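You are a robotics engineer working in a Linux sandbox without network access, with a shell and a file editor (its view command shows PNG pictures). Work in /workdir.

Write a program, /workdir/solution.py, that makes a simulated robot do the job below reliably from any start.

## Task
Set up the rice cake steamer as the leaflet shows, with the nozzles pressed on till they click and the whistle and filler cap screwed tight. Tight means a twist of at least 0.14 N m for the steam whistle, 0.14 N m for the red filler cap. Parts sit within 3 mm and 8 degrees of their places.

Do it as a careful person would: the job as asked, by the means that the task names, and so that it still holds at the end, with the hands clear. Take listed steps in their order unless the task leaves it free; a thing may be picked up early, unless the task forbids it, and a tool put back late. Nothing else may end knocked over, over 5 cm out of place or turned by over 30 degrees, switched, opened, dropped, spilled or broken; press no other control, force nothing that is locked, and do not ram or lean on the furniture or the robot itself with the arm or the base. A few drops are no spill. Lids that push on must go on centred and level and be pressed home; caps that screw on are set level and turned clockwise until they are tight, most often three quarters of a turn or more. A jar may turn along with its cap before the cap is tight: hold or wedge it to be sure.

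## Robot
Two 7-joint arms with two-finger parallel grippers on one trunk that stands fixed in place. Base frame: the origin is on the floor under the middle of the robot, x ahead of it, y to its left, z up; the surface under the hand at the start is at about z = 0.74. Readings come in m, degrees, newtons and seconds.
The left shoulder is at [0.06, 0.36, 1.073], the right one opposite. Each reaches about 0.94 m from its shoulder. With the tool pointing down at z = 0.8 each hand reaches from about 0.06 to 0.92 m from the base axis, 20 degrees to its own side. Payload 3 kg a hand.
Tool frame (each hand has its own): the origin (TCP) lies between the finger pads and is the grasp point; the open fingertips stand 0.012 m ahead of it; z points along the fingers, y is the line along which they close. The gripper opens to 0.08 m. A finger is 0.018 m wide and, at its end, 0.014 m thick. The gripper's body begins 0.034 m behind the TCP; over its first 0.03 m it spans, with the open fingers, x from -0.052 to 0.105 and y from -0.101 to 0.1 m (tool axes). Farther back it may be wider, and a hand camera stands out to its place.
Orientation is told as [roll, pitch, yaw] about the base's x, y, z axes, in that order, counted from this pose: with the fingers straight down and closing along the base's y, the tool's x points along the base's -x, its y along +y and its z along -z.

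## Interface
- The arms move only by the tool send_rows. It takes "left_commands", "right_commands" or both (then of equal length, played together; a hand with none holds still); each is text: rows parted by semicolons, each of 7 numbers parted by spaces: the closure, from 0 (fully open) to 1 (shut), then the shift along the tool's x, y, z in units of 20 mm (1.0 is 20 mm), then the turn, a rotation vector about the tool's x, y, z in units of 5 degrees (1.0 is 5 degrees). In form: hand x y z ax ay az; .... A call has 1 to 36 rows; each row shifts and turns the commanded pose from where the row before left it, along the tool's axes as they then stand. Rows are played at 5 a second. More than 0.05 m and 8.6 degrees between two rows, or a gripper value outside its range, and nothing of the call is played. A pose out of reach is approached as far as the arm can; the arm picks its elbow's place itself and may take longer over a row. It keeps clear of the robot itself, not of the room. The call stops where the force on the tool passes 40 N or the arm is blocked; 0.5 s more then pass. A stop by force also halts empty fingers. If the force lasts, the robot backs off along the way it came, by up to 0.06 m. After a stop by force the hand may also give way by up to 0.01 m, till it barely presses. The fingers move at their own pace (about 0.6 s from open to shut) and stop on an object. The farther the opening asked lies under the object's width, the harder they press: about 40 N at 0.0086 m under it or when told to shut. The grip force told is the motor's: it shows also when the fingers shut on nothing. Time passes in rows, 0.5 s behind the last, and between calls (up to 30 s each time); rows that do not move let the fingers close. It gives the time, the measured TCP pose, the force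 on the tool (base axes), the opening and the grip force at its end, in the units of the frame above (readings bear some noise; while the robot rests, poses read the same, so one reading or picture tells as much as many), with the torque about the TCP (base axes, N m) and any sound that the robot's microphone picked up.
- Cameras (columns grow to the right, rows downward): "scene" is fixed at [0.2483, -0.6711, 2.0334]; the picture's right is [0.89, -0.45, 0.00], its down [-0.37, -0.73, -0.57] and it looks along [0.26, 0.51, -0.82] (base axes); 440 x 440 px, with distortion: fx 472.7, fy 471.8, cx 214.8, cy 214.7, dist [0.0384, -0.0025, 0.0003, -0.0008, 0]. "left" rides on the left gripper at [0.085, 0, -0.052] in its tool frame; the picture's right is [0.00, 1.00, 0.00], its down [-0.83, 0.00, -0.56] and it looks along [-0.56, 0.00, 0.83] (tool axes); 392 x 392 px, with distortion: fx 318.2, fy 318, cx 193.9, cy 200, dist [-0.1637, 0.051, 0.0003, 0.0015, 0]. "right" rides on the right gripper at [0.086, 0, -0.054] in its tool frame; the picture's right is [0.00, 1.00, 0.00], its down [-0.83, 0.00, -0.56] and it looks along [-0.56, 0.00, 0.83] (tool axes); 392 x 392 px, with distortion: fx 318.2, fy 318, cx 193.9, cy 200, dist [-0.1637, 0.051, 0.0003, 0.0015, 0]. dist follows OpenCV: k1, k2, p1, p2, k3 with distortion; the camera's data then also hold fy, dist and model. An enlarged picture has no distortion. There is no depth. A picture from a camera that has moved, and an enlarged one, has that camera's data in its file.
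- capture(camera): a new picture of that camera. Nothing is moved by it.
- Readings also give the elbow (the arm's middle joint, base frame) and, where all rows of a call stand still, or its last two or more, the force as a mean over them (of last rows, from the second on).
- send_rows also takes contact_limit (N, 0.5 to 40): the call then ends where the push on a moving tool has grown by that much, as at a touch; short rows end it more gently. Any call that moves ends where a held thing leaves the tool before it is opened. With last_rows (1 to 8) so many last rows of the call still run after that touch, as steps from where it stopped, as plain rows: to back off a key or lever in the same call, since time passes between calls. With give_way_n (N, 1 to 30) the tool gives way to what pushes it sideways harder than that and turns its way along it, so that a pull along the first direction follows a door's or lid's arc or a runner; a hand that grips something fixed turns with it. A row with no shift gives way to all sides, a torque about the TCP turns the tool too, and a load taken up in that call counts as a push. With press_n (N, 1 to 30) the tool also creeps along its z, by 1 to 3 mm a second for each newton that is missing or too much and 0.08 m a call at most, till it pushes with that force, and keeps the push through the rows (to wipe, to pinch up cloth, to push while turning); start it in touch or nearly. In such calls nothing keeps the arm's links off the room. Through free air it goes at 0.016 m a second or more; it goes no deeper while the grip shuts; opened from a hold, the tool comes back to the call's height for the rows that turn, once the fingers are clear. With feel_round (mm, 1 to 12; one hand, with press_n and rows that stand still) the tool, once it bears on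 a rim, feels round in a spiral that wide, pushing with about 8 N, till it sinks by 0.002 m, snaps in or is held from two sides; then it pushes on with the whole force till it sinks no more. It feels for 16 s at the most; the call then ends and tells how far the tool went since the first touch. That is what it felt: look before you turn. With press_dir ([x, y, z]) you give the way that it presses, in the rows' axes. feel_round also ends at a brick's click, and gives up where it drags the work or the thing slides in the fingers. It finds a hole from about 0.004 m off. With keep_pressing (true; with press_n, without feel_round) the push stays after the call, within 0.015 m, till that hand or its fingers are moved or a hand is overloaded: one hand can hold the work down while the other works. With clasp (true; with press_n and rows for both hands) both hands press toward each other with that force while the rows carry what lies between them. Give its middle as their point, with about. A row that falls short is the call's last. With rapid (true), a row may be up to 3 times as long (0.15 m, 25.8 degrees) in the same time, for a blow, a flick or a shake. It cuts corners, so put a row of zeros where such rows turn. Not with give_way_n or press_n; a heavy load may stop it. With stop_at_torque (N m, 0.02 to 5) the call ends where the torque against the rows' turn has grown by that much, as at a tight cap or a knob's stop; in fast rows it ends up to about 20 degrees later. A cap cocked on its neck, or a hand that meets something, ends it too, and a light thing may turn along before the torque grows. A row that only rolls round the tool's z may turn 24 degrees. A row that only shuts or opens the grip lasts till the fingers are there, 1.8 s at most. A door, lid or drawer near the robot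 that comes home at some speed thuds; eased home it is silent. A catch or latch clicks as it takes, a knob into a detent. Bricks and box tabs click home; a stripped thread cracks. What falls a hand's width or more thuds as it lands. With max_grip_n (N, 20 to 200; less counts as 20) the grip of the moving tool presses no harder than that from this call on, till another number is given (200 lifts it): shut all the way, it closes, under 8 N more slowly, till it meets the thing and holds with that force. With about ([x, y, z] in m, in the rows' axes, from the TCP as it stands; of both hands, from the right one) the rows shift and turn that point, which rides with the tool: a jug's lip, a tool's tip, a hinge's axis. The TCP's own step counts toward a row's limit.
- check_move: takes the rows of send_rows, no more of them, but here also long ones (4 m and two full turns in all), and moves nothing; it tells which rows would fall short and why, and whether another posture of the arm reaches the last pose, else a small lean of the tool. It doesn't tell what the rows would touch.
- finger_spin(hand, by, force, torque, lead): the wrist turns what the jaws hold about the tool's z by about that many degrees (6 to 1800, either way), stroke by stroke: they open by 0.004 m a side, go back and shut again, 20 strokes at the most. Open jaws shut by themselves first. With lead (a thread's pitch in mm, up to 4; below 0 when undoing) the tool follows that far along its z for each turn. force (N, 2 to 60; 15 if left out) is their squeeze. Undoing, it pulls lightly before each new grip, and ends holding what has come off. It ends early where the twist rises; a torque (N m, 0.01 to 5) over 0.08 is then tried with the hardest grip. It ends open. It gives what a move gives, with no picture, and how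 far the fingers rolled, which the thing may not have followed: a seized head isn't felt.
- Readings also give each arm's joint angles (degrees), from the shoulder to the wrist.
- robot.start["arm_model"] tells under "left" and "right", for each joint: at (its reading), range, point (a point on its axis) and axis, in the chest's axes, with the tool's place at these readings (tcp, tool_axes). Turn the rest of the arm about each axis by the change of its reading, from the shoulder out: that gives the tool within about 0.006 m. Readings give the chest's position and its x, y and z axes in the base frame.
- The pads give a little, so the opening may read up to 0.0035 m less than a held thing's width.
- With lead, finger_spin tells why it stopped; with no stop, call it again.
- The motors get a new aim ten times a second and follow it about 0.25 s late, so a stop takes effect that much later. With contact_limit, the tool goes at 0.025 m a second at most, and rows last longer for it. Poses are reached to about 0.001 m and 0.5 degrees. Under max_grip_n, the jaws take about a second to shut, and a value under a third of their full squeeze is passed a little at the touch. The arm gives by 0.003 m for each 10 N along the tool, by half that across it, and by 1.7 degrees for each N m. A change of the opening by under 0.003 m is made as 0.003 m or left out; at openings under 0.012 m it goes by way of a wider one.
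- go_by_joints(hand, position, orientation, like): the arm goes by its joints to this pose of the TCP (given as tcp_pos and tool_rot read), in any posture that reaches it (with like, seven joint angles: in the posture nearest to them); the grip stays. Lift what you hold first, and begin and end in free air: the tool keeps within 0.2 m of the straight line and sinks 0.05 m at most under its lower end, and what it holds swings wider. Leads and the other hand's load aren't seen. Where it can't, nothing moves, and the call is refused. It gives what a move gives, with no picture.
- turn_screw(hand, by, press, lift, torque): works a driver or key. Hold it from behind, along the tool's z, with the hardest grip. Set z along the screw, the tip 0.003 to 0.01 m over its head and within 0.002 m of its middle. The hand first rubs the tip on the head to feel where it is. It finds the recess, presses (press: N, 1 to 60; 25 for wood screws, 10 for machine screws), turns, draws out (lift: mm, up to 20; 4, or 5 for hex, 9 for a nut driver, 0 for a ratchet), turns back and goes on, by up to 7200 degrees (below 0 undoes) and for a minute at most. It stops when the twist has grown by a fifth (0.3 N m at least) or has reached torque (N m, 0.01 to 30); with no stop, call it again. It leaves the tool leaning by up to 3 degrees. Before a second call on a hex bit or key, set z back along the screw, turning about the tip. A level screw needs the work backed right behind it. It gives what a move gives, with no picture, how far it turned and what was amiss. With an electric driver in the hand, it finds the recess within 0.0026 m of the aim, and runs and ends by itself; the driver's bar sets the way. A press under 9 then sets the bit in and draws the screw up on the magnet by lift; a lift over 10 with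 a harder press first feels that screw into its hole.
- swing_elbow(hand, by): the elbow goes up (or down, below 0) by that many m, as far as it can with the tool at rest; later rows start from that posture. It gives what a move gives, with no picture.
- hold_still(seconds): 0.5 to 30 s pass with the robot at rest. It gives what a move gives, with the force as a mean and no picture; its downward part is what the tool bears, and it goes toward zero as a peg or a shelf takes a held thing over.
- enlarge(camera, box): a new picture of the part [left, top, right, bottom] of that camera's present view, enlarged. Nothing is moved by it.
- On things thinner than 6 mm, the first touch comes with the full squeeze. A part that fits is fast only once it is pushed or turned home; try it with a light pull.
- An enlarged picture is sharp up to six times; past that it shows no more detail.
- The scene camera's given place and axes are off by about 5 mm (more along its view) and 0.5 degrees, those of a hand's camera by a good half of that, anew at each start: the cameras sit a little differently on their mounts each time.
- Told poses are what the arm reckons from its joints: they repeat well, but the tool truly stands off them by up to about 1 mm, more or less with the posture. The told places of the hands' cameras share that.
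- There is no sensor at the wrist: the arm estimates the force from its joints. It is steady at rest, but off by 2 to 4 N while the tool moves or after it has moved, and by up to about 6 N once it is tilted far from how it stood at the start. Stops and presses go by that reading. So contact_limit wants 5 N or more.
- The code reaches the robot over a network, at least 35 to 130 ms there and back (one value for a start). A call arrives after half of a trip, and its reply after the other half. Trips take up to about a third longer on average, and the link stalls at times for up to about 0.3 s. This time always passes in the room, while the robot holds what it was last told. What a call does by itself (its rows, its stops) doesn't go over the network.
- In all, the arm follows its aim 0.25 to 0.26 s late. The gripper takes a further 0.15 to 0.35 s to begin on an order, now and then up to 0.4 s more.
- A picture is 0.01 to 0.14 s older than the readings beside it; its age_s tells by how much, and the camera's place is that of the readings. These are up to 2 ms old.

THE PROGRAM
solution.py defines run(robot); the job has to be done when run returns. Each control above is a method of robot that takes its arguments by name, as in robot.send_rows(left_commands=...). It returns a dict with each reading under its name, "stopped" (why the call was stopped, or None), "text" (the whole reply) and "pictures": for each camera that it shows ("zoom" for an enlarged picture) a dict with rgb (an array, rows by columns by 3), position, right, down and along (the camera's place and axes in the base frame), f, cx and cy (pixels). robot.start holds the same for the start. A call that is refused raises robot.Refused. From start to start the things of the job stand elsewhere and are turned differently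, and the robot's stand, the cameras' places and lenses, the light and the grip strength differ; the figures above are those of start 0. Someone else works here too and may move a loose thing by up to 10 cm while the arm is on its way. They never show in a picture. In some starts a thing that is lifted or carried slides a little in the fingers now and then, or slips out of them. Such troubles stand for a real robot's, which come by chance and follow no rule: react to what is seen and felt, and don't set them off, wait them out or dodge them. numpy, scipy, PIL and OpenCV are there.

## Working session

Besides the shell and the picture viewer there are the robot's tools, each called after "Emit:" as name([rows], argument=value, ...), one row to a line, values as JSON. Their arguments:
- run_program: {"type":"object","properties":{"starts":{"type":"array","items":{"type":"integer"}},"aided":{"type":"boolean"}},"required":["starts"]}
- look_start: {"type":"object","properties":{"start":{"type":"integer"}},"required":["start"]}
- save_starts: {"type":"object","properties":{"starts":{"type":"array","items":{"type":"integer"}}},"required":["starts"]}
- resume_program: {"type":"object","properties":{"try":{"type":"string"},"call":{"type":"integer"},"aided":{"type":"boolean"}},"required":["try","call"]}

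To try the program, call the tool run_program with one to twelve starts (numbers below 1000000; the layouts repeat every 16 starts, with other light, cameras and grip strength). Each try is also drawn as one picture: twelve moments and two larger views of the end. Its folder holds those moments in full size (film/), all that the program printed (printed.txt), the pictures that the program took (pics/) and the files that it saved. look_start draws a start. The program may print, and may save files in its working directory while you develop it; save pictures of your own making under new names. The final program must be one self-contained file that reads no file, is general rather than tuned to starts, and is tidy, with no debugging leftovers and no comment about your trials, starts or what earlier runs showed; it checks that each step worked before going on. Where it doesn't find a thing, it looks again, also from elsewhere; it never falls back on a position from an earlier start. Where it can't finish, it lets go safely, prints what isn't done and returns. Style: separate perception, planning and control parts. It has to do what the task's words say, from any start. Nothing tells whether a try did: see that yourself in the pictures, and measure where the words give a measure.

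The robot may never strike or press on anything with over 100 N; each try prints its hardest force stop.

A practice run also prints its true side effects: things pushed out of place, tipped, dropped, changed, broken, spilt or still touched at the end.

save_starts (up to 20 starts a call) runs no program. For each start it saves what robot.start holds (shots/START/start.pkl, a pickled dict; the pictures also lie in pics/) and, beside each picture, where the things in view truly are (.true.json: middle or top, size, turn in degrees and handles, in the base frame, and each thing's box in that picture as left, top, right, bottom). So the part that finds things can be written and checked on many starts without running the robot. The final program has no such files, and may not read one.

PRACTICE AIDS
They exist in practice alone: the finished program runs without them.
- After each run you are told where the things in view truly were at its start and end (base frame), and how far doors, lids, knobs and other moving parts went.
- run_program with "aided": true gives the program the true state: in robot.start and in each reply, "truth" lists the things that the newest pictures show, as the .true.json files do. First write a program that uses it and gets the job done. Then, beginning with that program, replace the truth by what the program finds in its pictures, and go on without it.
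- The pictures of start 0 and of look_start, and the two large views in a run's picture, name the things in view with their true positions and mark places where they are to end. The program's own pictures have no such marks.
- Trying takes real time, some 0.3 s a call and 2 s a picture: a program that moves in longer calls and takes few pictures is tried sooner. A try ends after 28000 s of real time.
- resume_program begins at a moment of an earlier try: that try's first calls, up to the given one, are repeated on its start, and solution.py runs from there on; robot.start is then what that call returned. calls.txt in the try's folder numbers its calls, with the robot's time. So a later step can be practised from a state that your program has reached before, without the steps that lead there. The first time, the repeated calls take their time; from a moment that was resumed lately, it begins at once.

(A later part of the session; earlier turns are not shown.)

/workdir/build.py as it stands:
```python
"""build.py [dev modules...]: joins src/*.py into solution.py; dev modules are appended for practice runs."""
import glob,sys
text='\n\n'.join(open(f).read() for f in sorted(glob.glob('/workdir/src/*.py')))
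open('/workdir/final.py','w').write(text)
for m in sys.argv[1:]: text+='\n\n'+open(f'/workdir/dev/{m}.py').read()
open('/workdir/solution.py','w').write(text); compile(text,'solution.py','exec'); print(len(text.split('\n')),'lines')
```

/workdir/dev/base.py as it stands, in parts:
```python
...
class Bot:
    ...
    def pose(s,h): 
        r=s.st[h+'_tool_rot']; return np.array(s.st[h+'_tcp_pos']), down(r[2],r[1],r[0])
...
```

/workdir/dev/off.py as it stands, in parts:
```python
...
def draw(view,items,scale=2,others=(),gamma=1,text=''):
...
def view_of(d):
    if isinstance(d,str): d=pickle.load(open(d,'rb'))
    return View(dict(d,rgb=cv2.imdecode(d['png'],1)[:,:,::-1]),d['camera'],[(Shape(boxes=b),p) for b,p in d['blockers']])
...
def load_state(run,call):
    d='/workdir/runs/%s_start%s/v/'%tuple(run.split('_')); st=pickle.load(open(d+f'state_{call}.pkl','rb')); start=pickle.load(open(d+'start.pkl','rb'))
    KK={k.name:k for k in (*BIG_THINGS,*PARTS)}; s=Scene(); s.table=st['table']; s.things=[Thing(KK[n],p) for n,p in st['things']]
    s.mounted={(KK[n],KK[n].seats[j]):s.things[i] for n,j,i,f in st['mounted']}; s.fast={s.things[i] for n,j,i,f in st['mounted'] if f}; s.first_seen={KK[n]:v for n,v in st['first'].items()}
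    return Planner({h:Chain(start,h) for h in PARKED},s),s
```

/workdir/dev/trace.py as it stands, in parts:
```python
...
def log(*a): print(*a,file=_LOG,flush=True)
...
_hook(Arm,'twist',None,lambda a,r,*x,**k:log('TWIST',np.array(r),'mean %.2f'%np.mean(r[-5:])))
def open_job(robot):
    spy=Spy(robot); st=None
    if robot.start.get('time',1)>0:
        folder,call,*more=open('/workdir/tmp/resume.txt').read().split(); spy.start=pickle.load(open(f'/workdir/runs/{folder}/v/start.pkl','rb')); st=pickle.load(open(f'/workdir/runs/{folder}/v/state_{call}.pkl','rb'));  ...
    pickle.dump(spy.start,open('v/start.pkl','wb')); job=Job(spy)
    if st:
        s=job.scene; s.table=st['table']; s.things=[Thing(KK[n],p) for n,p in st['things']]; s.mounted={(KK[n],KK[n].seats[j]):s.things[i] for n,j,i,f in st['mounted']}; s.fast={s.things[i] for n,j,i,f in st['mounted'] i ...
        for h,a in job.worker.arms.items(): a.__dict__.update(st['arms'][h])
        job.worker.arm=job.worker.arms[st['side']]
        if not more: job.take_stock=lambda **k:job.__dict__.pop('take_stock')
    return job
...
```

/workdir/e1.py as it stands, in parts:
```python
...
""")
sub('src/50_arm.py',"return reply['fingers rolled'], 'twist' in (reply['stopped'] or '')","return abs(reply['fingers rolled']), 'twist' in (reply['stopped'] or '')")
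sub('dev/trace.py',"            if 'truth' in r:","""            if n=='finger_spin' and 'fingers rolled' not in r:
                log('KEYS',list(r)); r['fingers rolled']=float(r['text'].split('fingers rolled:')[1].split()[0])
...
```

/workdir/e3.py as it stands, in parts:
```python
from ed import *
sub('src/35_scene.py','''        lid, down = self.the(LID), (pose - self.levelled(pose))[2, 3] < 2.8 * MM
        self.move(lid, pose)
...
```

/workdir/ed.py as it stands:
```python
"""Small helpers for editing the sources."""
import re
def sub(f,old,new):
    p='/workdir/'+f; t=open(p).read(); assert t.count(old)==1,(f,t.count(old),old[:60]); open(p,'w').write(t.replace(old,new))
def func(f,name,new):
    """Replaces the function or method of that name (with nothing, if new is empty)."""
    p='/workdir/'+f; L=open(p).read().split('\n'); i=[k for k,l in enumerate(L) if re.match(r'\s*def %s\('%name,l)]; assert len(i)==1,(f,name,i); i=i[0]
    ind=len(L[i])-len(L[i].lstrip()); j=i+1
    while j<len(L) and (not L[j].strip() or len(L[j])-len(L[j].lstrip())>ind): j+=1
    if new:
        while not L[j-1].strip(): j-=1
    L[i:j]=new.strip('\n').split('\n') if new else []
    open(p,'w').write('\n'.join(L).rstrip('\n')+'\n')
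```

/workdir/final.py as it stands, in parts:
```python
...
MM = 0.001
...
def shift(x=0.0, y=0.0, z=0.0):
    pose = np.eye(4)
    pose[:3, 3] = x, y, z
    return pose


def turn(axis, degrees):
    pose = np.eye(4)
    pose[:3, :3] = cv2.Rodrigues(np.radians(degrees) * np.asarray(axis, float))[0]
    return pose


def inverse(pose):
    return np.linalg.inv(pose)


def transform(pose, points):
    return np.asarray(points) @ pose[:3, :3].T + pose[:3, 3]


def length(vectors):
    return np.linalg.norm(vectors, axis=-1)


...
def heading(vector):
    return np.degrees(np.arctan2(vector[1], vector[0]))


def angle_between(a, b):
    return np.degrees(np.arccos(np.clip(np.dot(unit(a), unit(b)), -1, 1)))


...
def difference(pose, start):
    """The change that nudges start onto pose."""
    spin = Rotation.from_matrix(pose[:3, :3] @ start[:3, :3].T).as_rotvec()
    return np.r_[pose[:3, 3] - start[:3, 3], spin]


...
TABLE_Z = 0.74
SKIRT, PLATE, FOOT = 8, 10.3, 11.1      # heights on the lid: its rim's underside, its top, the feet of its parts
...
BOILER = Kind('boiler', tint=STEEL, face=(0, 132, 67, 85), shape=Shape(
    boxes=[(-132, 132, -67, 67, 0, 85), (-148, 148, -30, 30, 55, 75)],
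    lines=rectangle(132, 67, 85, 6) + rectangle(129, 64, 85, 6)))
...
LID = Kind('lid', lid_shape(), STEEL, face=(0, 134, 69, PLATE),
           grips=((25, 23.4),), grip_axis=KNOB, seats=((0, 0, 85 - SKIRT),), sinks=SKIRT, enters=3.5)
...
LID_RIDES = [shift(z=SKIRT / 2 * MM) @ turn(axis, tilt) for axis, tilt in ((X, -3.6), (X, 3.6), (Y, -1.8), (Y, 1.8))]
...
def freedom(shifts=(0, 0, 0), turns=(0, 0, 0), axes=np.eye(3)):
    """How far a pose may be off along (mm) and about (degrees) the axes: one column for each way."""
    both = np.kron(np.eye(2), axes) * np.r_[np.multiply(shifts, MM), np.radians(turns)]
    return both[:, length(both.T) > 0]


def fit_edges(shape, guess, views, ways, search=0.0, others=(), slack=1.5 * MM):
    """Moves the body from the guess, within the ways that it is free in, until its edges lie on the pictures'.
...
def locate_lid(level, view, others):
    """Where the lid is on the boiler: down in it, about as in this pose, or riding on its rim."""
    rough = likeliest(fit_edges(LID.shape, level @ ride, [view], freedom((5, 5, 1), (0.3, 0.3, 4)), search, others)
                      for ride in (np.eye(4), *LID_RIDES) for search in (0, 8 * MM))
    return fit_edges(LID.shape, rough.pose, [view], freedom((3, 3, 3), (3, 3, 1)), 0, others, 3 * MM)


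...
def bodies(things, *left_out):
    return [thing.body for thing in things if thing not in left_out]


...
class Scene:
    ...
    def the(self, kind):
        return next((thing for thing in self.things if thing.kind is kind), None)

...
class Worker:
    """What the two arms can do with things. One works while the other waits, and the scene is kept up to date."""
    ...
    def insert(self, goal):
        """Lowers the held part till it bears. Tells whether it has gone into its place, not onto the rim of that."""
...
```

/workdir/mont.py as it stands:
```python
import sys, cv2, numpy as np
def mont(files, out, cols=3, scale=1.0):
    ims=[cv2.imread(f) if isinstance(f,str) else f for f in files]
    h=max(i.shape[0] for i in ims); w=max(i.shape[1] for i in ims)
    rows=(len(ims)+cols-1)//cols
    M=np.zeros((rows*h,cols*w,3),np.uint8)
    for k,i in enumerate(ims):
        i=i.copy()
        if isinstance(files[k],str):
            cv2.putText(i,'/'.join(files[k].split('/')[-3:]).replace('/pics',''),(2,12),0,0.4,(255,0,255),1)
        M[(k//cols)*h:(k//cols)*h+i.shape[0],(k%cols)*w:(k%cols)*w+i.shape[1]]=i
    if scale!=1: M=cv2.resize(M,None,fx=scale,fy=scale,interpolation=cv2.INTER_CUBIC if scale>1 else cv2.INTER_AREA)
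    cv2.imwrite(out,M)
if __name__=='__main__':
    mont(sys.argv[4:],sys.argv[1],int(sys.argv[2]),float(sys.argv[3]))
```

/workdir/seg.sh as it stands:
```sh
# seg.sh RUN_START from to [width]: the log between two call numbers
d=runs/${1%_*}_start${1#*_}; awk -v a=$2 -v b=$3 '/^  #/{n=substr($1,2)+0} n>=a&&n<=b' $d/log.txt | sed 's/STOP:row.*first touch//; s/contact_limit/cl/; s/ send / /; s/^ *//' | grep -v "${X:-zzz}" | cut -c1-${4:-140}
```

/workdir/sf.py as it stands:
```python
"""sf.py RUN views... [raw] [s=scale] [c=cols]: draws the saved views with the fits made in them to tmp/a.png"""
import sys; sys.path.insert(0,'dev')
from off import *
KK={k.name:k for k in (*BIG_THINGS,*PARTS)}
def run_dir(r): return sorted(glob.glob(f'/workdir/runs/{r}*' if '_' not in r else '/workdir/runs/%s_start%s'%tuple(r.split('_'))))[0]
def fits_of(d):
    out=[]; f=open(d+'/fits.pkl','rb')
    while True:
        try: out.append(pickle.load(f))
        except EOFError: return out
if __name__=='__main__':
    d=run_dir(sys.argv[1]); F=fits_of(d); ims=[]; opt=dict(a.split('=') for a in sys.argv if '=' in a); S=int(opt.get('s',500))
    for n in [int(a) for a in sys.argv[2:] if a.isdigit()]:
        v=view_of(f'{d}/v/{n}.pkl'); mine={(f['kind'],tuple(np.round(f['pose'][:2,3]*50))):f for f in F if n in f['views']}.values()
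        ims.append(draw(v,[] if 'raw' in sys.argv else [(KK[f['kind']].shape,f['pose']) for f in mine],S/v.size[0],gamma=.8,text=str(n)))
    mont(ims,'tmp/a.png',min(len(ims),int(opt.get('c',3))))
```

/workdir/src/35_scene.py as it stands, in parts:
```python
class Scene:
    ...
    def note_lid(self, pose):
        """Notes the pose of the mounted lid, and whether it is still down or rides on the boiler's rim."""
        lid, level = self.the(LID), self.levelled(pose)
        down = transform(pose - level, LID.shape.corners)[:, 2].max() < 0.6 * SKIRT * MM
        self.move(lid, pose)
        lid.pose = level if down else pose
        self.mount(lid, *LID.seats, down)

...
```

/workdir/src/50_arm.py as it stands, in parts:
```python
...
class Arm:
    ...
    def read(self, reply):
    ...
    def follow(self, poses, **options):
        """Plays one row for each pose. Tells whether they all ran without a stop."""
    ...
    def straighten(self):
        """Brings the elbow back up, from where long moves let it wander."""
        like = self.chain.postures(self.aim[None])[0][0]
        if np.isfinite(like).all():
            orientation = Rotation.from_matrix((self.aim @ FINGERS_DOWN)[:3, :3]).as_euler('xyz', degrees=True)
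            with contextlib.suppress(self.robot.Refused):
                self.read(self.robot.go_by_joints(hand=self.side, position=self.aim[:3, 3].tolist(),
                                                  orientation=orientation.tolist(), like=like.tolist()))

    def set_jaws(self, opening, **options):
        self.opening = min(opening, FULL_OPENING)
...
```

Emit:
resume_program(try="031_start84", call=54)

```text
start 84: the program ran to its end; ended at 356 s after 248 calls; force stops 0; side effects: none; picture: runs/032_start84/film.png
truly, at the start (base frame, m): steamer boiler middle [0.519, -0.042, 0.782], turned 158.0 degrees; steamer lid middle [0.845, 0.401, 0.76], turned -65.0 degrees; cake strainer middle [0.628, -0.512, 0.748], turned -72.0 degrees; bamboo mould middle [0.753, -0.116, 0.776], turned -172.0 degrees; cake strainer middle [0.731, -0.424, 0.748], turned -89.0 degrees; bamboo mould middle [0.554, -0.41, 0.776], turned -59.0 degrees; cake strainer middle [0.853, -0.298, 0.748], turned -95.0 degrees; bamboo mould middle [0.762, -0.479, 0.776], turned -153.0 degrees; cake strainer middle [0.746, -0.202, 0.748], turned 6.0 degrees; bamboo mould middle [0.531, -0.274, 0.776], turned -80.0 degrees; cake pusher middle [0.654, -0.408, 0.803], turned -94.0 degrees; steam nozzle middle [0.797, 0.023, 0.749], turned -29.0 degrees; steam nozzle middle [0.67, 0.226, 0.749], turned -175.0 degrees; steam nozzle middle [0.591, 0.421, 0.749], turned -9.0 degrees; steam nozzle middle [0.41, 0.291, 0.749], turned 46.0 degrees; steam whistle middle [0.465, -0.192, 0.75], turned -177.0 degrees
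truly, at the end (base frame, m): steamer boiler middle [0.529, -0.043, 0.782], turned 157.0 degrees; steamer lid middle [0.528, -0.043, 0.837], turned -23.0 degrees; cake strainer middle [0.628, -0.512, 0.748], turned -72.0 degrees; bamboo mould middle [0.753, -0.116, 0.776], turned -172.0 degrees; cake strainer middle [0.731, -0.424, 0.748], turned -89.0 degrees; bamboo mould middle [0.554, -0.41, 0.776], turned -59.0 degrees; cake strainer middle [0.853, -0.298, 0.748], turned -95.0 degrees; bamboo mould middle [0.762, -0.479, 0.776], turned -153.0 degrees; cake strainer middle [0.746, -0.202, 0.748], turned 6.0 degrees; bamboo mould middle [0.531, -0.274, 0.776], turned -80.0 degrees; cake pusher middle [0.654, -0.408, 0.803], turned -94.0 degrees; steam nozzle middle [0.797, 0.023, 0.749], turned -29.0 degrees; steam nozzle middle [0.67, 0.226, 0.749], turned -175.0 degrees; steam nozzle middle [0.591, 0.421, 0.749], turned -9.0 degrees; steam nozzle middle [0.41, 0.291, 0.749], turned 46.0 degrees; red filler cap middle [0.459, 0.023, 0.835], turned 53.0 degrees
Trouble with the filler cap: the filler cap is not where it was.
```

```bash
cd /workdir && X='locate zz' bash seg.sh 032_84 70 125 140 | head -70; grep -E 'locate (lid|boiler)|TWIST|SURVEY' runs/032_start84/log.txt | cut -c1-150
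```

```text
#73 t53 l n4 [607.8 -57.6 915.2] [0.1, -7.7, -22.2] F [1.1, -0.9, -0.4] w80.1/0 
#74 t54 go_b l n1 [607.7 -57.6 915.4] [0.0, -7.8, -22.2] F [1.2, -0.9, -0.3] w80.1/0  from [ 39  30  -2 100  -1  41  16] to [ 39  30  -2 100
locate boiler [2, 3, 4] s0.79 n906 [0.7 -1.7 -0.2](-0.2 -0.3 0.1)
#79 t58 l n14 [862.4 410.1 853.4] [0.3, -8.0, -65.0] F [0.8, 0.0, -0.5] w80.1/0 
#80 t60 l n6 cl=10 [863.3 410.5 829.7] [0.3, -7.9, -65.0] F [0.4, -2.0, 0.2] w80.1/0 
#81 t62 l n2 [863.2 410.5 829.5] [0.3, -7.9, -65.0] F [0.4, -1.9, 0.3] w32.8/0 
locate lid [5] s0.86 n285 [-0.8 -0.9 -0.0](0.1 0.1 0.2)
#83 t64 l n6 cl=8 [862.3 409.0 809.3] [0.3, -7.9, -65.0] F [-0.9, -1.8, 0.4] w32.8/0 
#84 t66 l n10 cl=8 [862.0 409.2 769.3] [0.3, -7.9, -65.0] F [-0.4, -1.9, 0.6] w32.8/0 
locate lid [6] s0.87 n178 [-0.4 0.5 -0.3](-0.1 0.1 -0.0)
locate lid [5, 6] s0.81 n460 [-0.3 0.3 -0.2](-0.0 0.0 0.0)
#86 t68 l n2 cl=8 [862.0 409.2 769.3] [0.3, -7.9, -65.0] F [-0.3, -2.1, 0.6] w32.8/0 
#87 t69 l n2 [861.9 409.2 769.3] [0.3, -7.9, -65.0] F [-1.1, -1.8, 0.5] w23.4/33 
#88 t70 l n5 [861.5 409.8 798.9] [0.4, -7.9, -65.0] F [-0.3, -1.1, -6.0] w23.4/33 
locate_held lid [7] s0.86 n169 [0.7 0.2 0.4](0.4 -0.1 -0.1)
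#93 t78 l n27 [518.5 -22.2 940.3] [-0.1, -7.9, -22.6] F [0.3, -0.9, -3.0] w23.4/33 
locate_held lid [8] s0.87 n172 [0.0 -0.0 0.1](-0.0 0.0 0.0)
#98 t82 l n8 [525.8 -26.0 879.3] [0.5, -8.1, -22.2] F [0.0, -1.0, -3.6] w23.4/34 
#99 t84 l n4 cl=8 [526.2 -25.1 866.3] [0.6, -8.1, -22.2] F [0.8, -0.5, -2.2] w23.4/32 
#100 t85 l n3 cl=8 [526.0 -25.4 858.1] [0.2, -7.8, -22.2] F [-0.6, -0.5, -3.6] w23.4/33 
#101 t87 l n8 cl=6 [526.3 -25.8 846.5] [0.2, -7.8, -22.2] F [0.5, -0.1, -1.9] w23.4/32 STOP:row 7: touch
INSERT lid True [0.6 -0.3 0.6](0.0 0.2 0.1) lean8
#102 t88 l n2 [525.8 -25.0 846.5] [0.2, -7.8, -22.2] F [0.5, -0.2, 0.9] w33.3/0 
#103 t90 l n5 [525.8 -24.5 906.4] [0.2, -7.8, -22.2] F [0.7, -1.6, -3.4] w33.3/0 
locate lid [9] s0.88 n285 [-0.1 -0.2 0.7](0.2 0.0 0.2)
STATE 107 filler cap 0 cpu 9 real 114
#108 t95 l n16 [359.3 500.8 1168.6] [-0.2, 9.7, -0.2] F [-0.6, 0.1, -1.0] w33.3/0 
#109 t96 go_b l n1 [360.1 500.3 1169.0] [-0.2, 9.8, -0.3] F [-0.5, 0.5, -0.2] w33.3/0  from [  4 -38 -20 136 -14  90 -10] to [-22 -35   0 13
#110 t100 r n18 [368.6 -333.4 853.8] [-0.1, 15.8, -105.0] F [1.4, 0.5, -1.0] w80.1/0 
#111 t103 r n9 cl=10 [368.8 -331.6 817.1] [-0.1, 15.8, -105.0] F [1.1, 0.3, -0.6] w80.1/0 
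#112 t104 go_b r n1 [368.9 -331.6 817.1] [-0.1, 15.8, -105.0] F [1.0, 0.4, -0.6] w80.1/0  from [ -6   0  16 167  67  15  49] to [ -6   0  16
locate filler cap [10] s0.00 n132 [0.0 0.0 0.0](0.0 0.0 0.0)
GONE 10 ['filler cap [369.6 -331.2 747.1] t0']
TROUBLE do the filler cap is not where it was
#117 t106 r n5 [369.0 -332.5 876.9] [-0.1, 15.8, -105.0] F [2.2, 0.6, -2.2] w80.1/0 
STATE 117 stock cpu 10 real 130
#118 t110 r n18 [359.6 -400.4 1169.6] [-0.1, 9.8, 0.0] F [0.0, 0.2, -3.4] w80.1/0 
#119 t111 go_b r n1 [359.7 -400.1 1169.6] [-0.1, 9.8, -0.1] F [-0.3, 0.8, -2.1] w80.1/0  from [ -4 -40  -1 139  -2  90  -5] to [ -6 -40   0 
#120 t112 l n2 [359.8 500.3 1170.1] [-0.2, 9.8, -0.3] F [0.6, -1.2, -0.5] w33.3/0 
#121 t113 go_b l n1 [359.8 500.3 1170.1] [-0.2, 9.8, -0.3] F [0.7, -1.1, -0.5] w33.3/0  from [-22 -35   0 136  -3  88 -22] to [-22 -35   0 1
#122 t115 l n8 [479.6 239.9 1169.7] [0.2, 30.0, 0.1] F [0.4, -0.3, -0.8] w80.1/0 
    locate boiler [2, 3, 4] s0.79 n906 [0.7 -1.7 -0.2](-0.2 -0.3 0.1)
    locate lid [5] s0.86 n285 [-0.8 -0.9 -0.0](0.1 0.1 0.2)
    locate lid [6] s0.87 n178 [-0.4 0.5 -0.3](-0.1 0.1 -0.0)
    locate lid [5, 6] s0.81 n460 [-0.3 0.3 -0.2](-0.0 0.0 0.0)
    locate lid [9] s0.88 n285 [-0.1 -0.2 0.7](0.2 0.0 0.2)
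    locate lid [11, 12, 13, 14, 15, 16, 17, 18] s0.58 n1227 [-1.3 2.5 1.4](0.0 0.4 0.0)
SURVEY 11 18 missing [] changed ['filler cap [332.3 -256.6 747.1] t0']
    locate lid [20] s0.84 n292 [1.9 -0.5 -1.9](-0.1 -1.1 -0.1)
    locate lid [21] s0.72 n127 [0.4 0.1 -0.5](-0.2 -0.1 0.0)
    locate lid [20, 21] s0.81 n427 [0.3 0.0 -0.4](-0.2 -0.1 -0.0)
    locate lid [22, 23, 24, 25, 26, 27, 28, 29] s0.63 n1230 [-1.3 1.1 0.7](0.1 0.3 -0.7)
SURVEY 22 29 missing [] changed []
    locate lid [42] s0.96 n80 [1.2 0.4 -0.7](-0.3 0.2 0.1)
TWIST [0.04 0.04 0.   0.06] mean 0.04
TWIST [0.38 0.28 0.29 0.34] mean 0.32
    locate lid [46] s0.86 n166 [-0.3 -0.3 -0.2](0.1 -0.3 -0.4)
```

```bash
cd /workdir && export OMP_NUM_THREADS=1 OPENBLAS_NUM_THREADS=1 && cat dev/off.py | head -60; grep -n -B3 -A12 'SURVEY 11 18' runs/032_start84/log.txt | cut -c1-150; grep -c 'REVIEW' runs/0[23]*/log.txt | grep -v ':0'
```

```text
"""Offline helpers: load the sources into one namespace, load recorded pictures, draw fits."""
import glob, pickle, sys, time, json
sys.path.insert(0,'/workdir')
from mont import mont
import types
_m=types.ModuleType('sol'); sys.modules['sol']=_m
for _f in sorted(glob.glob('/workdir/src/*.py')): exec(compile(open(_f).read(),_f,'exec'),_m.__dict__)
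globals().update({k:v for k,v in _m.__dict__.items() if not k.startswith('__')}); sol=_m
np.set_printoptions(precision=3,suppress=True,linewidth=170)
NOM=np.eye(4); NOM[:3,3]=[.0862,0,-.0543]; _a=np.radians(34.23); NOM[:3,:3]=np.array([[0,1,0],[-np.cos(_a),0,-np.sin(_a)],[-np.sin(_a),0,np.cos(_a)]]).T
def load(pattern):
    out=[]
    for f in sorted(glob.glob(pattern)):
        z=pickle.load(open(f,'rb')); z['file']=f
        if 'tcp' in z and 'tool' not in z:
            T=np.eye(4); T[:3,3],T[:3,:3]=z['tcp']; z['tool']=T
        out.append(z)
    return out
def draw(view,items,scale=2,others=(),gamma=1,text=''):
    im=cv2.resize(np.uint8(255*(view.rgb[:,:,::-1]/255.)**gamma),None,fx=scale,fy=scale,interpolation=cv2.INTER_CUBIC)
    for shape,pose in items:
        t=Trace(shape,pose,view,others)
        if len(t.points)<4: continue
        o,c=t.matches(pose,.0005)
        for p,ok in zip(t.pixels(pose),(c>0)&(abs(o)<max(.00045/t.pixel,1))):
            cv2.circle(im,tuple(int(v) for v in np.rint(((p+.5)*scale-.5)*8)),8,(255,255,0) if ok else (255,0,255),-1,cv2.LINE_AA,3)
    if text: cv2.putText(im,text,(3,14),0,.45,(255,255,255),1,cv2.LINE_AA)
    return im
def view_of(d):
    if isinstance(d,str): d=pickle.load(open(d,'rb'))
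    return View(dict(d,rgb=cv2.imdecode(d['png'],1)[:,:,::-1]),d['camera'],[(Shape(boxes=b),p) for b,p in d['blockers']])
def survey_views(s): return [view_of(f) for f in sorted(glob.glob(f'/workdir/data/{s}/v_*.pkl'))]
def load_state(run,call):
    d='/workdir/runs/%s_start%s/v/'%tuple(run.split('_')); st=pickle.load(open(d+f'state_{call}.pkl','rb')); start=pickle.load(open(d+'start.pkl','rb'))
    KK={k.name:k for k in (*BIG_THINGS,*PARTS)}; s=Scene(); s.table=st['table']; s.things=[Thing(KK[n],p) for n,p in st['things']]
    s.mounted={(KK[n],KK[n].seats[j]):s.things[i] for n,j,i,f in st['mounted']}; s.fast={s.things[i] for n,j,i,f in st['mounted'] if f}; s.first_seen={KK[n]:v for n,v in st['first'].items()}
    return Planner({h:Chain(start,h) for h in PARKED},s),s
59-  #164 t136 send r n4 [360.0 -399.4 1169.4] [-0.1, 9.9, -0.3] F [1.1, 2.1, -0.9] w80.1/0 
60-  #165 t137 go_b r n1 [359.8 -399.4 1169.6] [-0.1, 10.0, -0.2] F [0.4, 1.7, -2.8] w80.1/0  from [-14 -40   6 139   2  90 -10] to [ -7 -40   0 139  
61-    locate lid [11, 12, 13, 14, 15, 16, 17, 18] s0.58 n1227 [-1.3 2.5 1.4](0.0 0.4 0.0)
62:SURVEY 11 18 missing [] changed ['filler cap [332.3 -256.6 747.1] t0']
63-  #166 t150 send r n17 [514.0 -2.9 1086.4] [0.0, 20.0, 97.9] F [-0.2, -0.7, -0.6] w80.1/0 
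64-  #167 t152 go_b r n1 [513.9 -2.4 1087.3] [0.4, 20.0, 98.0] F [0.4, 1.2, -0.6] w80.1/0  from [ 20  12  24 100 -21  81 -46] to [ 45  11  -2  99 -15 
65-  #172 t157 send r n17 [360.0 -400.2 1170.2] [0.2, 10.0, 0.2] F [0.1, 0.5, -1.0] w80.1/0 
66-  #173 t158 go_b r n1 [359.8 -399.8 1169.9] [-0.1, 9.8, 0.0] F [-0.5, -0.3, -0.6] w80.1/0  from [ 15 -42 -16 138 -10  92   4] to [ -6 -40   0 139  
67-STATE 173 lid 0 cpu 21 real 200
68-  #174 t163 send l n15 [523.1 -24.9 908.6] [-0.2, 0.2, -21.9] F [-2.7, 1.5, -1.0] w80.1/0 
69-  #175 t165 send l n2 [523.0 -25.1 908.4] [-0.3, 0.1, -21.9] F [-2.4, 0.6, -0.8] w32.8/0 
70-    locate lid [20] s0.84 n292 [1.9 -0.5 -1.9](-0.1 -1.1 -0.1)
71-  #177 t167 send l n6 contact_limit=8 [525.4 -25.1 888.4] [-0.3, 0.1, -21.9] F [0.9, 0.9, -0.1] w32.8/0 
72-  #178 t169 send l n10 contact_limit=8 [525.8 -26.1 848.9] [-0.3, 0.1, -21.9] F [0.6, -1.6, 0.5] w32.8/0 
73-    locate lid [21] s0.72 n127 [0.4 0.1 -0.5](-0.2 -0.1 0.0)
74-    locate lid [20, 21] s0.81 n427 [0.3 0.0 -0.4](-0.2 -0.1 -0.0)
runs/022_start57/log.txt:1
runs/022_start60/log.txt:1
runs/025_start60/log.txt:1
runs/026_start60/log.txt:1
```

```bash
cd /workdir && export OMP_NUM_THREADS=1 OPENBLAS_NUM_THREADS=1 && ls *.py; cat src/20_view.py
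```

```text
build.py
e1.py
e2.py
e3.py
ed.py
endv.py
final.py
mont.py
sf.py
sm.py
solution.py
st.py
sv.py
t1.py
t10.py
t11.py
t12.py
t13.py
t14.py
t15.py
t16.py
t17.py
t18.py
t19.py
t2.py
t20.py
t21.py
t22.py
t23.py
t24.py
t25.py
t26.py
t27.py
t28.py
t29.py
t3.py
t30.py
t31.py
t32.py
t33.py
t34.py
t35.py
t36.py
t37.py
t4.py
t5.py
t6.py
t7.py
t8.py
t9.py
tdrop.py
tdrop2.py
tfind.py
tmap.py
tplan.py
truth.py
tsurv.py
# ======================================================================================================
# Perception
# ======================================================================================================

class View:
    """An undistorted picture, the pose of its camera, and the bodies that ride in front of that camera."""

    def __init__(self, picture, camera, blockers=()):
        self.rgb = np.ascontiguousarray(picture['rgb'], np.uint8)
        self.focal = picture['f']
        self.centre = np.array([picture['cx'], picture['cy']]) - 0.5
        self.size = np.array(self.rgb.shape[1::-1])
        self.camera = camera
        self.eye = camera[:3, 3]
        self.blockers = list(blockers)
        smooth = cv2.GaussianBlur(self.rgb.astype(np.float32) / 255, (0, 0), 0.8)
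        self.lab = cv2.cvtColor(smooth, cv2.COLOR_RGB2Lab)
        self.masks = {}

    def has(self, tint):
        """Which pixels are of the tint, once the colour cast that the table shows is taken out."""
        def masks(tints):
            return {each: cv2.inRange(tints, *np.array(each, float)) > 0 for each in TINTS}

        if not self.masks:
            red, green, blue = cv2.split(cv2.GaussianBlur(self.rgb.astype(np.float32) / 255, (0, 0), 1.2) + 0.03)
            brightness = np.minimum(np.maximum(red, green) - 0.03, 1)
            tints = cv2.merge([np.log(green / red), np.log(green / blue), brightness])
            table = tints[masks(tints)[GREEN]][::25, :2]
            tints[..., :2] -= np.clip(np.median(table, 0) - TABLE_HUE, -0.2, 0.2) if len(table) > 1000 else 0
            self.masks = masks(tints)
        return self.masks[tint]

    def project(self, points):
        local = (points - self.eye) @ self.camera[:3, :3]
        return self.centre + self.focal * local[..., :2] / np.maximum(local[..., 2:], 0.005)

    def ray(self, pixels):
        pixels = np.asarray(pixels, float)
        local = np.concatenate([(pixels - self.centre) / self.focal, np.ones_like(pixels[..., :1])], -1)
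        return unit(local @ self.camera[:3, :3].T)

    def at_height(self, pixels, z):
        rays = self.ray(pixels)
        return self.eye + rays * (z - self.eye[2]) / np.minimum(rays[..., 2:], -1e-3)

    def inside(self, pixels, border=0):
        return np.all((pixels >= border) & (pixels <= self.size - 1 - border), -1)

    def pixel_size(self, points):
        return np.maximum((points - self.eye) @ self.camera[:3, 2], 0.02) / self.focal

    def shows(self, points, others=(), border=4):
        """Which of the points lie in the picture with none of the (shape, pose) bodies before them."""
        shown = self.inside(self.project(points), border)
        for shape, pose in [*self.blockers, *others]:
            back = inverse(pose)
            shown[shown] = ~shape.hides(transform(back, points[shown]), transform(back, self.eye), 0.8 * MM)
        return shown

    def outline(self, shape, pose, corner=0, size=None):
        """The pixels that the body covers, in the whole picture or in a square window of it."""
        mask = np.zeros((size, size) if size else self.rgb.shape[:2], np.uint8)
        for hull in shape.hulls:
            pixels = np.clip(self.project(transform(pose, hull)) - corner, -3000, 3000)
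            cv2.fillConvexPoly(mask, cv2.convexHull(np.int32(pixels * 8)), 1, shift=3)
        return mask


def sample(image, pixels):
    """The image's values at an array (rows, columns, 2) of pixel places."""
    return cv2.remap(image, pixels.astype(np.float32), None, cv2.INTER_LINEAR, borderMode=cv2.BORDER_REPLICATE)


def dottedness(shape, pose, view, shifts=np.zeros((1, 3))):
    """How clearly the body's ring of holes shows after each of the shifts, from 0 to 1; a half if it faces away."""
    if unit(view.eye - pose[:3, 3]) @ pose[:3, 2] < 0.35:
        return np.full(len(shifts), 0.5)
    z, radius, count = shape.dots
    rings = transform(pose, circle(0, 0, z * MM, radius * MM, 4 * count)) + shifts[:, None]
    power = np.abs(np.fft.rfft(sample(view.lab, view.project(rings))[..., 0])) ** 2
    return np.minimum(1.2 * power[:, count - 1:count + 2].sum(1) / (power[:, 2:].sum(1) + 1000), 1)


class Trace:
    """The edges of a body that one view should show, and the search for them in that view."""
    LEAST_CONTRAST = 1.2

    def __init__(self, shape, pose, view, others):
        self.shape, self.view = shape, view
        self.pixel = float(view.pixel_size(transform(pose, shape.middle)))
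        spacing = max(3 * self.pixel, MM, shape.radius / 70)
        points, directions = shape.edges(transform(inverse(pose), view.eye), spacing)
        shown = view.shows(transform(pose, points), others)
        self.points, self.directions = points[shown], directions[shown]
        self.share = shown.sum() / (len(shown) + 1)     # of the edges that nothing hides or cuts off

    def pixels(self, pose):
        return self.view.project(transform(pose, self.points))

    def normals(self, pose):
        ahead = self.view.project(transform(pose, self.points + 0.1 * MM * self.directions))
        return unit(ahead - self.pixels(pose))[:, ::-1] * (-1, 1)

    def contrast(self, pose, width):
        """The colour's rate of change across each edge point, at offsets of up to width pixels."""
        normals = self.normals(pose)
        offsets = np.arange(-np.ceil(width) - 1, np.ceil(width) + 1.1, 0.5)
        places = self.pixels(pose)[:, None] + offsets[:, None] * normals[:, None]
        along = (normals[:, ::-1] * (-1, 1))[:, None]
        colours = sum(sample(self.view.lab, places + k * along) for k in (-1.2, 0, 1.2)) / 3
        return offsets[1:-1], length(colours[:, 2:] - colours[:, :-2])

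    def shift_scores(self, pose, shifts, blur):
        """How well the edges match the picture after each of the shifts."""
        normals, pixels = self.normals(pose), self.pixels(pose)
        moved = self.view.project(transform(pose, self.points) + shifts[:, None])
        across = np.einsum('sij,ij->si', moved - pixels, normals)
        offsets, contrast = self.contrast(pose, np.abs(across).max() + 1)
        spread = max(2 * blur / self.pixel, 1.0)
        peaks = np.where(local_peaks(contrast), np.tanh((contrast / 4) ** 2) + contrast / 20, 0).astype(np.float32)
        score = cv2.dilate(peaks, np.ones((1, 2 * int(spread / 2) + 1), np.uint8))
        score = cv2.GaussianBlur(score, (2 * int(2 * spread) + 1, 1), spread / 2)
        index = np.clip(np.rint((across - offsets[0]) * 2).astype(int), 0, len(offsets) - 1)
        scores = score[np.arange(len(pixels)), index].sum(1)
        return scores * (1 + dottedness(self.shape, pose, self.view, shifts)) if self.shape.dots else scores

    def matches(self, pose, slack):
        """For each edge point the offset (pixels) of the likeliest edge near it, and that edge's contrast."""
        width = max(slack / self.pixel, 1.5)
        offsets, contrast = self.contrast(pose, width + 0.5)
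        liking = np.where(local_peaks(contrast) & (contrast > self.LEAST_CONTRAST), contrast, 0)
        best = (liking * np.exp(-(offsets / width) ** 2)).argmax(1).clip(1, len(offsets) - 2)
        rows = np.arange(len(best))
        before, peak, after = (contrast[rows, best + k] for k in (-1, 0, 1))
        fine = np.clip(0.25 * (after - before) / np.maximum(2 * peak - before - after, 1e-6), -0.25, 0.25)
        return offsets[best] + fine, liking[rows, best]


def local_peaks(values):
    peaks = np.zeros(values.shape, bool)
    peaks[:, 1:-1] = (values[:, 1:-1] >= values[:, :-2]) & (values[:, 1:-1] > values[:, 2:])
    return peaks


@dataclass
class Fit:
    pose: np.ndarray
    support: float = 0.0    # the share of the expected edge points that the pictures show
    count: int = 0          # the number of expected edge points


def likeliest(fits):
    return max(fits, key=lambda fit: fit.support)


def freedom(shifts=(0, 0, 0), turns=(0, 0, 0), axes=np.eye(3)):
    """How far a pose may be off along (mm) and about (degrees) the axes: one column for each way."""
    both = np.kron(np.eye(2), axes) * np.r_[np.multiply(shifts, MM), np.radians(turns)]
    return both[:, length(both.T) > 0]


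def fit_edges(shape, guess, views, ways, search=0.0, others=(), slack=1.5 * MM):
    """Moves the body from the guess, within the ways that it is free in, until its edges lie on the pictures'.

    With search, it first tries all shifts up to that size along the first two ways.
    """
    def traced(pose):
        return [t for t in (Trace(shape, pose, view, others) for view in views) if len(t.points) > 3]

    def posed(amounts):
        return nudged(guess @ shift(*shape.middle), ways @ amounts) @ shift(*-shape.middle)

    amounts = np.zeros(ways.shape[1])
    traces = traced(guess)
    if search and traces:
        steps = np.linspace(-search, search, 2 * int(np.clip(search / (0.5 * MM), 3, 15)) + 1)
        grid = np.array(list(itertools.product(steps, steps))) / length(ways.T[:2])
        scores = sum(t.shift_scores(guess, grid @ ways[:3, :2].T, steps[1] - steps[0]) for t in traces)
        amounts[:2] = grid[scores.argmax()]
        traces = traced(posed(amounts))
    if not traces:
        return Fit(guess)
    for width in slack * np.array([1, 1, 0.7, 0.5, 0.35, 0.3]):
        pose = posed(amounts)
        tried = [posed(amounts + 1e-3 * step) for step in np.eye(len(amounts))]
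        normal, pull = np.eye(len(amounts)), -amounts
        for trace in traces:
            offsets, contrast = trace.matches(pose, width)
            pixels, normals = trace.pixels(pose), trace.normals(pose)
            slopes = np.array([np.einsum('ij,ij->i', trace.pixels(p) - pixels, normals) for p in tried]).T * 1e3
            tolerance = max(0.5 * width / trace.pixel, 0.7)
            noise = max(0.3 * MM / trace.pixel, 1.0)
            weights = np.tanh((contrast / 4) ** 2) / (1 + (offsets / tolerance) ** 2) / noise ** 2
            normal = normal + slopes.T @ (weights[:, None] * slopes)
            pull = pull + slopes.T @ (weights * offsets)
        amounts = amounts + np.linalg.solve(normal, pull)
    pose, hits = posed(amounts), []
    for trace in traces:
        offsets, contrast = trace.matches(pose, 0.5 * MM)
        hits.extend((contrast > 0) & (np.abs(offsets) < max(0.45 * MM / trace.pixel, 1.0)))
    return Fit(pose, float(np.mean(hits)), len(hits))
```

```bash
cd /workdir && export OMP_NUM_THREADS=1 OPENBLAS_NUM_THREADS=1 && cat > tlid.py <<'E'
"""tlid.py: repeats locate_lid on the recorded review views"""
from sf import *
def cases(pattern='0[23]*'):
    for d in sorted(glob.glob('runs/'+pattern)):
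        try: F=fits_of(d)
        except Exception: continue
        last=-9
        for f in F:
            if f['fn']=='seated' and f['caller'].startswith('review'):
                n=f['views'][0]
                if n>last+3:
                    o=dict(f['others'])
                    for m in range(n-1,n-4,-1):
                        v=view_of(f'{d}/v/{m}.pkl')
                        if v.focal<700 and v.size[0]>700: break
                    else: continue
                    yield d,m,v,o['lid'],[(KK[k].shape,p) for k,p in f['others'] if k!='lid']+[(KK[f['kind']].shape,f['pose'])]*f['caller'].endswith('+')
                last=n
def level(p): return shift(*p[:2,3],TABLE_Z+.077)@turn(Z,heading(p[:3,0]))
def rise(p): return transform(p-level(p),LID.shape.corners)[:,2].max()/MM
def extra():
    pl,sc=load_state('032_84',117); yield 'runs/032_start84',19,view_of('runs/032_start84/v/19.pkl'),sc.the(LID).pose,bodies(sc.things,sc.the(LID))
if __name__=='__main__':
    out=[]
    for d,m,v,p,others in [*extra(),*cases()]:
        fit=locate_lid(level(p),v,others); out.append((rise(fit.pose),d[5:],m,'s%.2f n%d'%(fit.support,fit.count),'dz %.1f'%((fit.pose[2,3]-.817)/MM),np.degrees(difference(inverse(level(fit.pose))@fit.pose,np.eye(4))[3:5]).round(1)))
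    print(out[0]); out.sort(key=lambda o:o[0]); print(len(out),np.round([o[0] for o in out],1))
    for o in out[-10:]: print(o)
E
python3 tlid.py
```

```text
(np.float64(5.682806663847092), '032_start84', 19, 's0.74 n468', 'dz 3.0', array([-0.4,  1. ]))
194 [-0.9 -0.8 -0.7 -0.6 -0.6 -0.6 -0.5 -0.5 -0.4 -0.4 -0.4 -0.3 -0.3 -0.3 -0.3 -0.3 -0.3 -0.2 -0.2 -0.2 -0.2 -0.2 -0.2 -0.2 -0.2 -0.2 -0.1 -0.1 -0.1 -0.1 -0.1 -0.1 -0.1
 -0.1 -0.1 -0.1 -0.  -0.  -0.  -0.  -0.  -0.  -0.  -0.  -0.  -0.  -0.   0.   0.   0.   0.   0.   0.   0.   0.   0.   0.   0.   0.   0.1  0.1  0.1  0.1  0.1  0.1  0.1
  0.1  0.1  0.1  0.1  0.1  0.2  0.2  0.2  0.2  0.2  0.2  0.2  0.2  0.2  0.2  0.2  0.2  0.2  0.2  0.3  0.3  0.3  0.3  0.3  0.3  0.3  0.3  0.3  0.3  0.3  0.4  0.4  0.4
  0.4  0.4  0.4  0.4  0.4  0.4  0.4  0.4  0.4  0.4  0.4  0.4  0.4  0.4  0.4  0.4  0.5  0.5  0.5  0.5  0.5  0.5  0.6  0.6  0.6  0.6  0.6  0.6  0.6  0.7  0.7  0.7  0.7
  0.7  0.7  0.7  0.7  0.7  0.7  0.7  0.7  0.7  0.8  0.8  0.8  0.8  0.8  0.8  0.8  0.8  0.8  0.8  0.8  0.8  0.8  0.8  0.9  0.9  0.9  0.9  0.9  0.9  0.9  0.9  0.9  0.9
  0.9  1.   1.   1.   1.   1.   1.1  1.1  1.1  1.1  1.1  1.1  1.1  1.1  1.1  1.2  1.3  1.4  1.5  1.6  5.7  8.5  9.5  9.8  9.8 10.  10.1 10.1 10.2]
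(np.float64(1.5576140194099195), '025_start60', 82, 's0.84 n420', 'dz 0.6', array([-0.3,  0.3]))
(np.float64(5.682806663847092), '032_start84', 19, 's0.74 n468', 'dz 3.0', array([-0.4,  1. ]))
(np.float64(8.451396001666154), '026_start60', 18, 's0.89 n421', 'dz 3.5', array([3.6, 0.3]))
(np.float64(9.514512877414681), '022_start60', 94, 's0.81 n451', 'dz 4.9', array([3.3, 0.3]))
(np.float64(9.766001155285426), '022_start60', 42, 's0.84 n423', 'dz 5.1', array([3.4, 0.3]))
(np.float64(9.79345763766012), '022_start60', 109, 's0.77 n451', 'dz 5.0', array([3.4, 0.3]))
(np.float64(9.982894048804425), '022_start60', 73, 's0.77 n451', 'dz 5.5', array([3.3, 0.2]))
(np.float64(10.072911139802791), '022_start60', 166, 's0.79 n449', 'dz 5.3', array([3.3, 0.4]))
(np.float64(10.14035590642297), '022_start60', 130, 's0.78 n450', 'dz 5.5', array([3.2, 0.3]))
(np.float64(10.224649377669579), '022_start60', 151, 's0.78 n451', 'dz 5.5', array([3.3, 0.3]))
```

```bash
cd /workdir && export OMP_NUM_THREADS=1 OPENBLAS_NUM_THREADS=1 && cat > tmp/tl2.py <<'E'
import sys; sys.path.insert(0,'/workdir')
from tlid import *
for d,m,v,p,others in [*extra(),*list(cases('02[26]_start60'))[::2]]:
    L=level(p); row=[]
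    for ride in (np.eye(4),*LID_RIDES):
        for search in (0,.008):
            r=fit_edges(LID.shape,L@ride,[v],freedom((5,5,1),(.3,.3,4)),search,others)
            f=fit_edges(LID.shape,r.pose,[v],freedom((3,3,3),(3,3,1)),0,others,.003)
            row.append('%.2f>%.2f/%.0f'%(r.support,f.support,rise(f.pose)))
    print(d[5:],m,*row)
d,m,v,p,others=next(extra()); f=locate_lid(level(p),v,others)
mont([draw(v,[(LID.shape,f.pose)],1.1,gamma=.8)],'tmp/a.png',1)
E
python3 tmp/tl2.py
```

```text
032_start84 19 0.66>0.74/6 0.61>0.73/5 0.43>0.73/6 0.59>0.74/6 0.37>0.73/6 0.53>0.74/5 0.36>0.36/8 0.70>0.73/5 0.67>0.74/6 0.73>0.74/6
022_start60 42 0.70>0.84/10 0.74>0.84/10 0.47>0.83/10 0.46>0.84/10 0.85>0.84/10 0.85>0.84/10 0.67>0.84/10 0.67>0.84/10 0.80>0.84/10 0.80>0.84/10
022_start60 94 0.78>0.81/10 0.70>0.82/10 0.46>0.83/10 0.47>0.82/10 0.82>0.81/10 0.82>0.81/10 0.69>0.81/10 0.70>0.81/10 0.76>0.81/10 0.77>0.82/10
022_start60 130 0.75>0.78/10 0.76>0.78/10 0.44>0.76/10 0.49>0.78/10 0.78>0.78/10 0.77>0.78/10 0.68>0.78/10 0.69>0.77/10 0.75>0.78/10 0.76>0.78/10
022_start60 166 0.75>0.79/10 0.80>0.79/10 0.47>0.78/10 0.48>0.79/10 0.79>0.80/10 0.79>0.80/10 0.68>0.79/10 0.69>0.80/10 0.74>0.80/10 0.74>0.79/10
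026_start60 18 0.79>0.89/8 0.81>0.89/8 0.51>0.88/8 0.51>0.88/8 0.90>0.89/8 0.90>0.89/8 0.70>0.89/8 0.72>0.90/8 0.77>0.89/8 0.80>0.89/8
```

View /workdir/tmp/a.png

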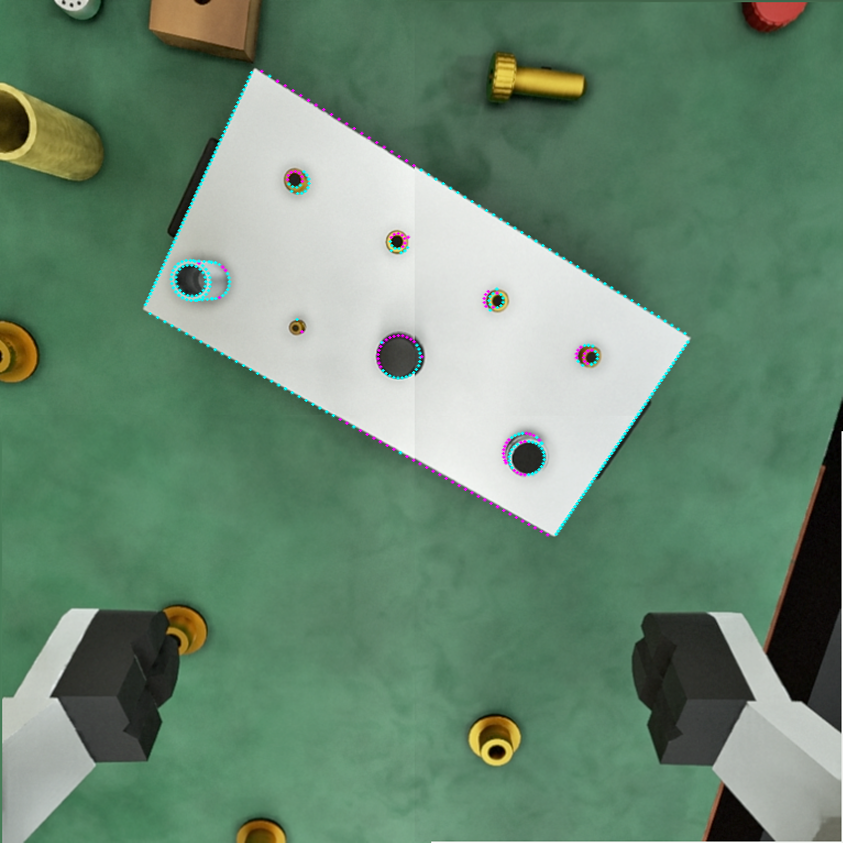

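```bash
cd /workdir; ls runs/032_start84 runs/032_start84/pics | head -20; ls runs/032_start84/pics | wc -l; sed -n '160,176p' runs/032_start84/calls.txt | cut -c1-160
```

```text
runs/032_start84:
calls.txt
film
film.png
fits.pkl
log.txt
pics
printed.txt
solution.py
v

runs/032_start84/pics:
064_zoom.json
064_zoom.png
065_zoom.json
065_zoom.png
066_zoom.json
066_zoom.png
067_zoom.json
067_zoom.png
262
160 134.1 s enlarge
161 134.1 s enlarge
162 134.2 s enlarge
163 134.3 s enlarge
164 135.7 s send_rows
165 136.7 s go_by_joints
166 150.4 s send_rows
167 152.0 s go_by_joints
168 152.0 s enlarge
169 152.1 s enlarge
170 152.2 s enlarge
171 152.2 s enlarge
172 156.8 s send_rows
173 158.3 s go_by_joints
174 163.2 s send_rows
175 164.7 s send_rows
176 164.8 s enlarge
```

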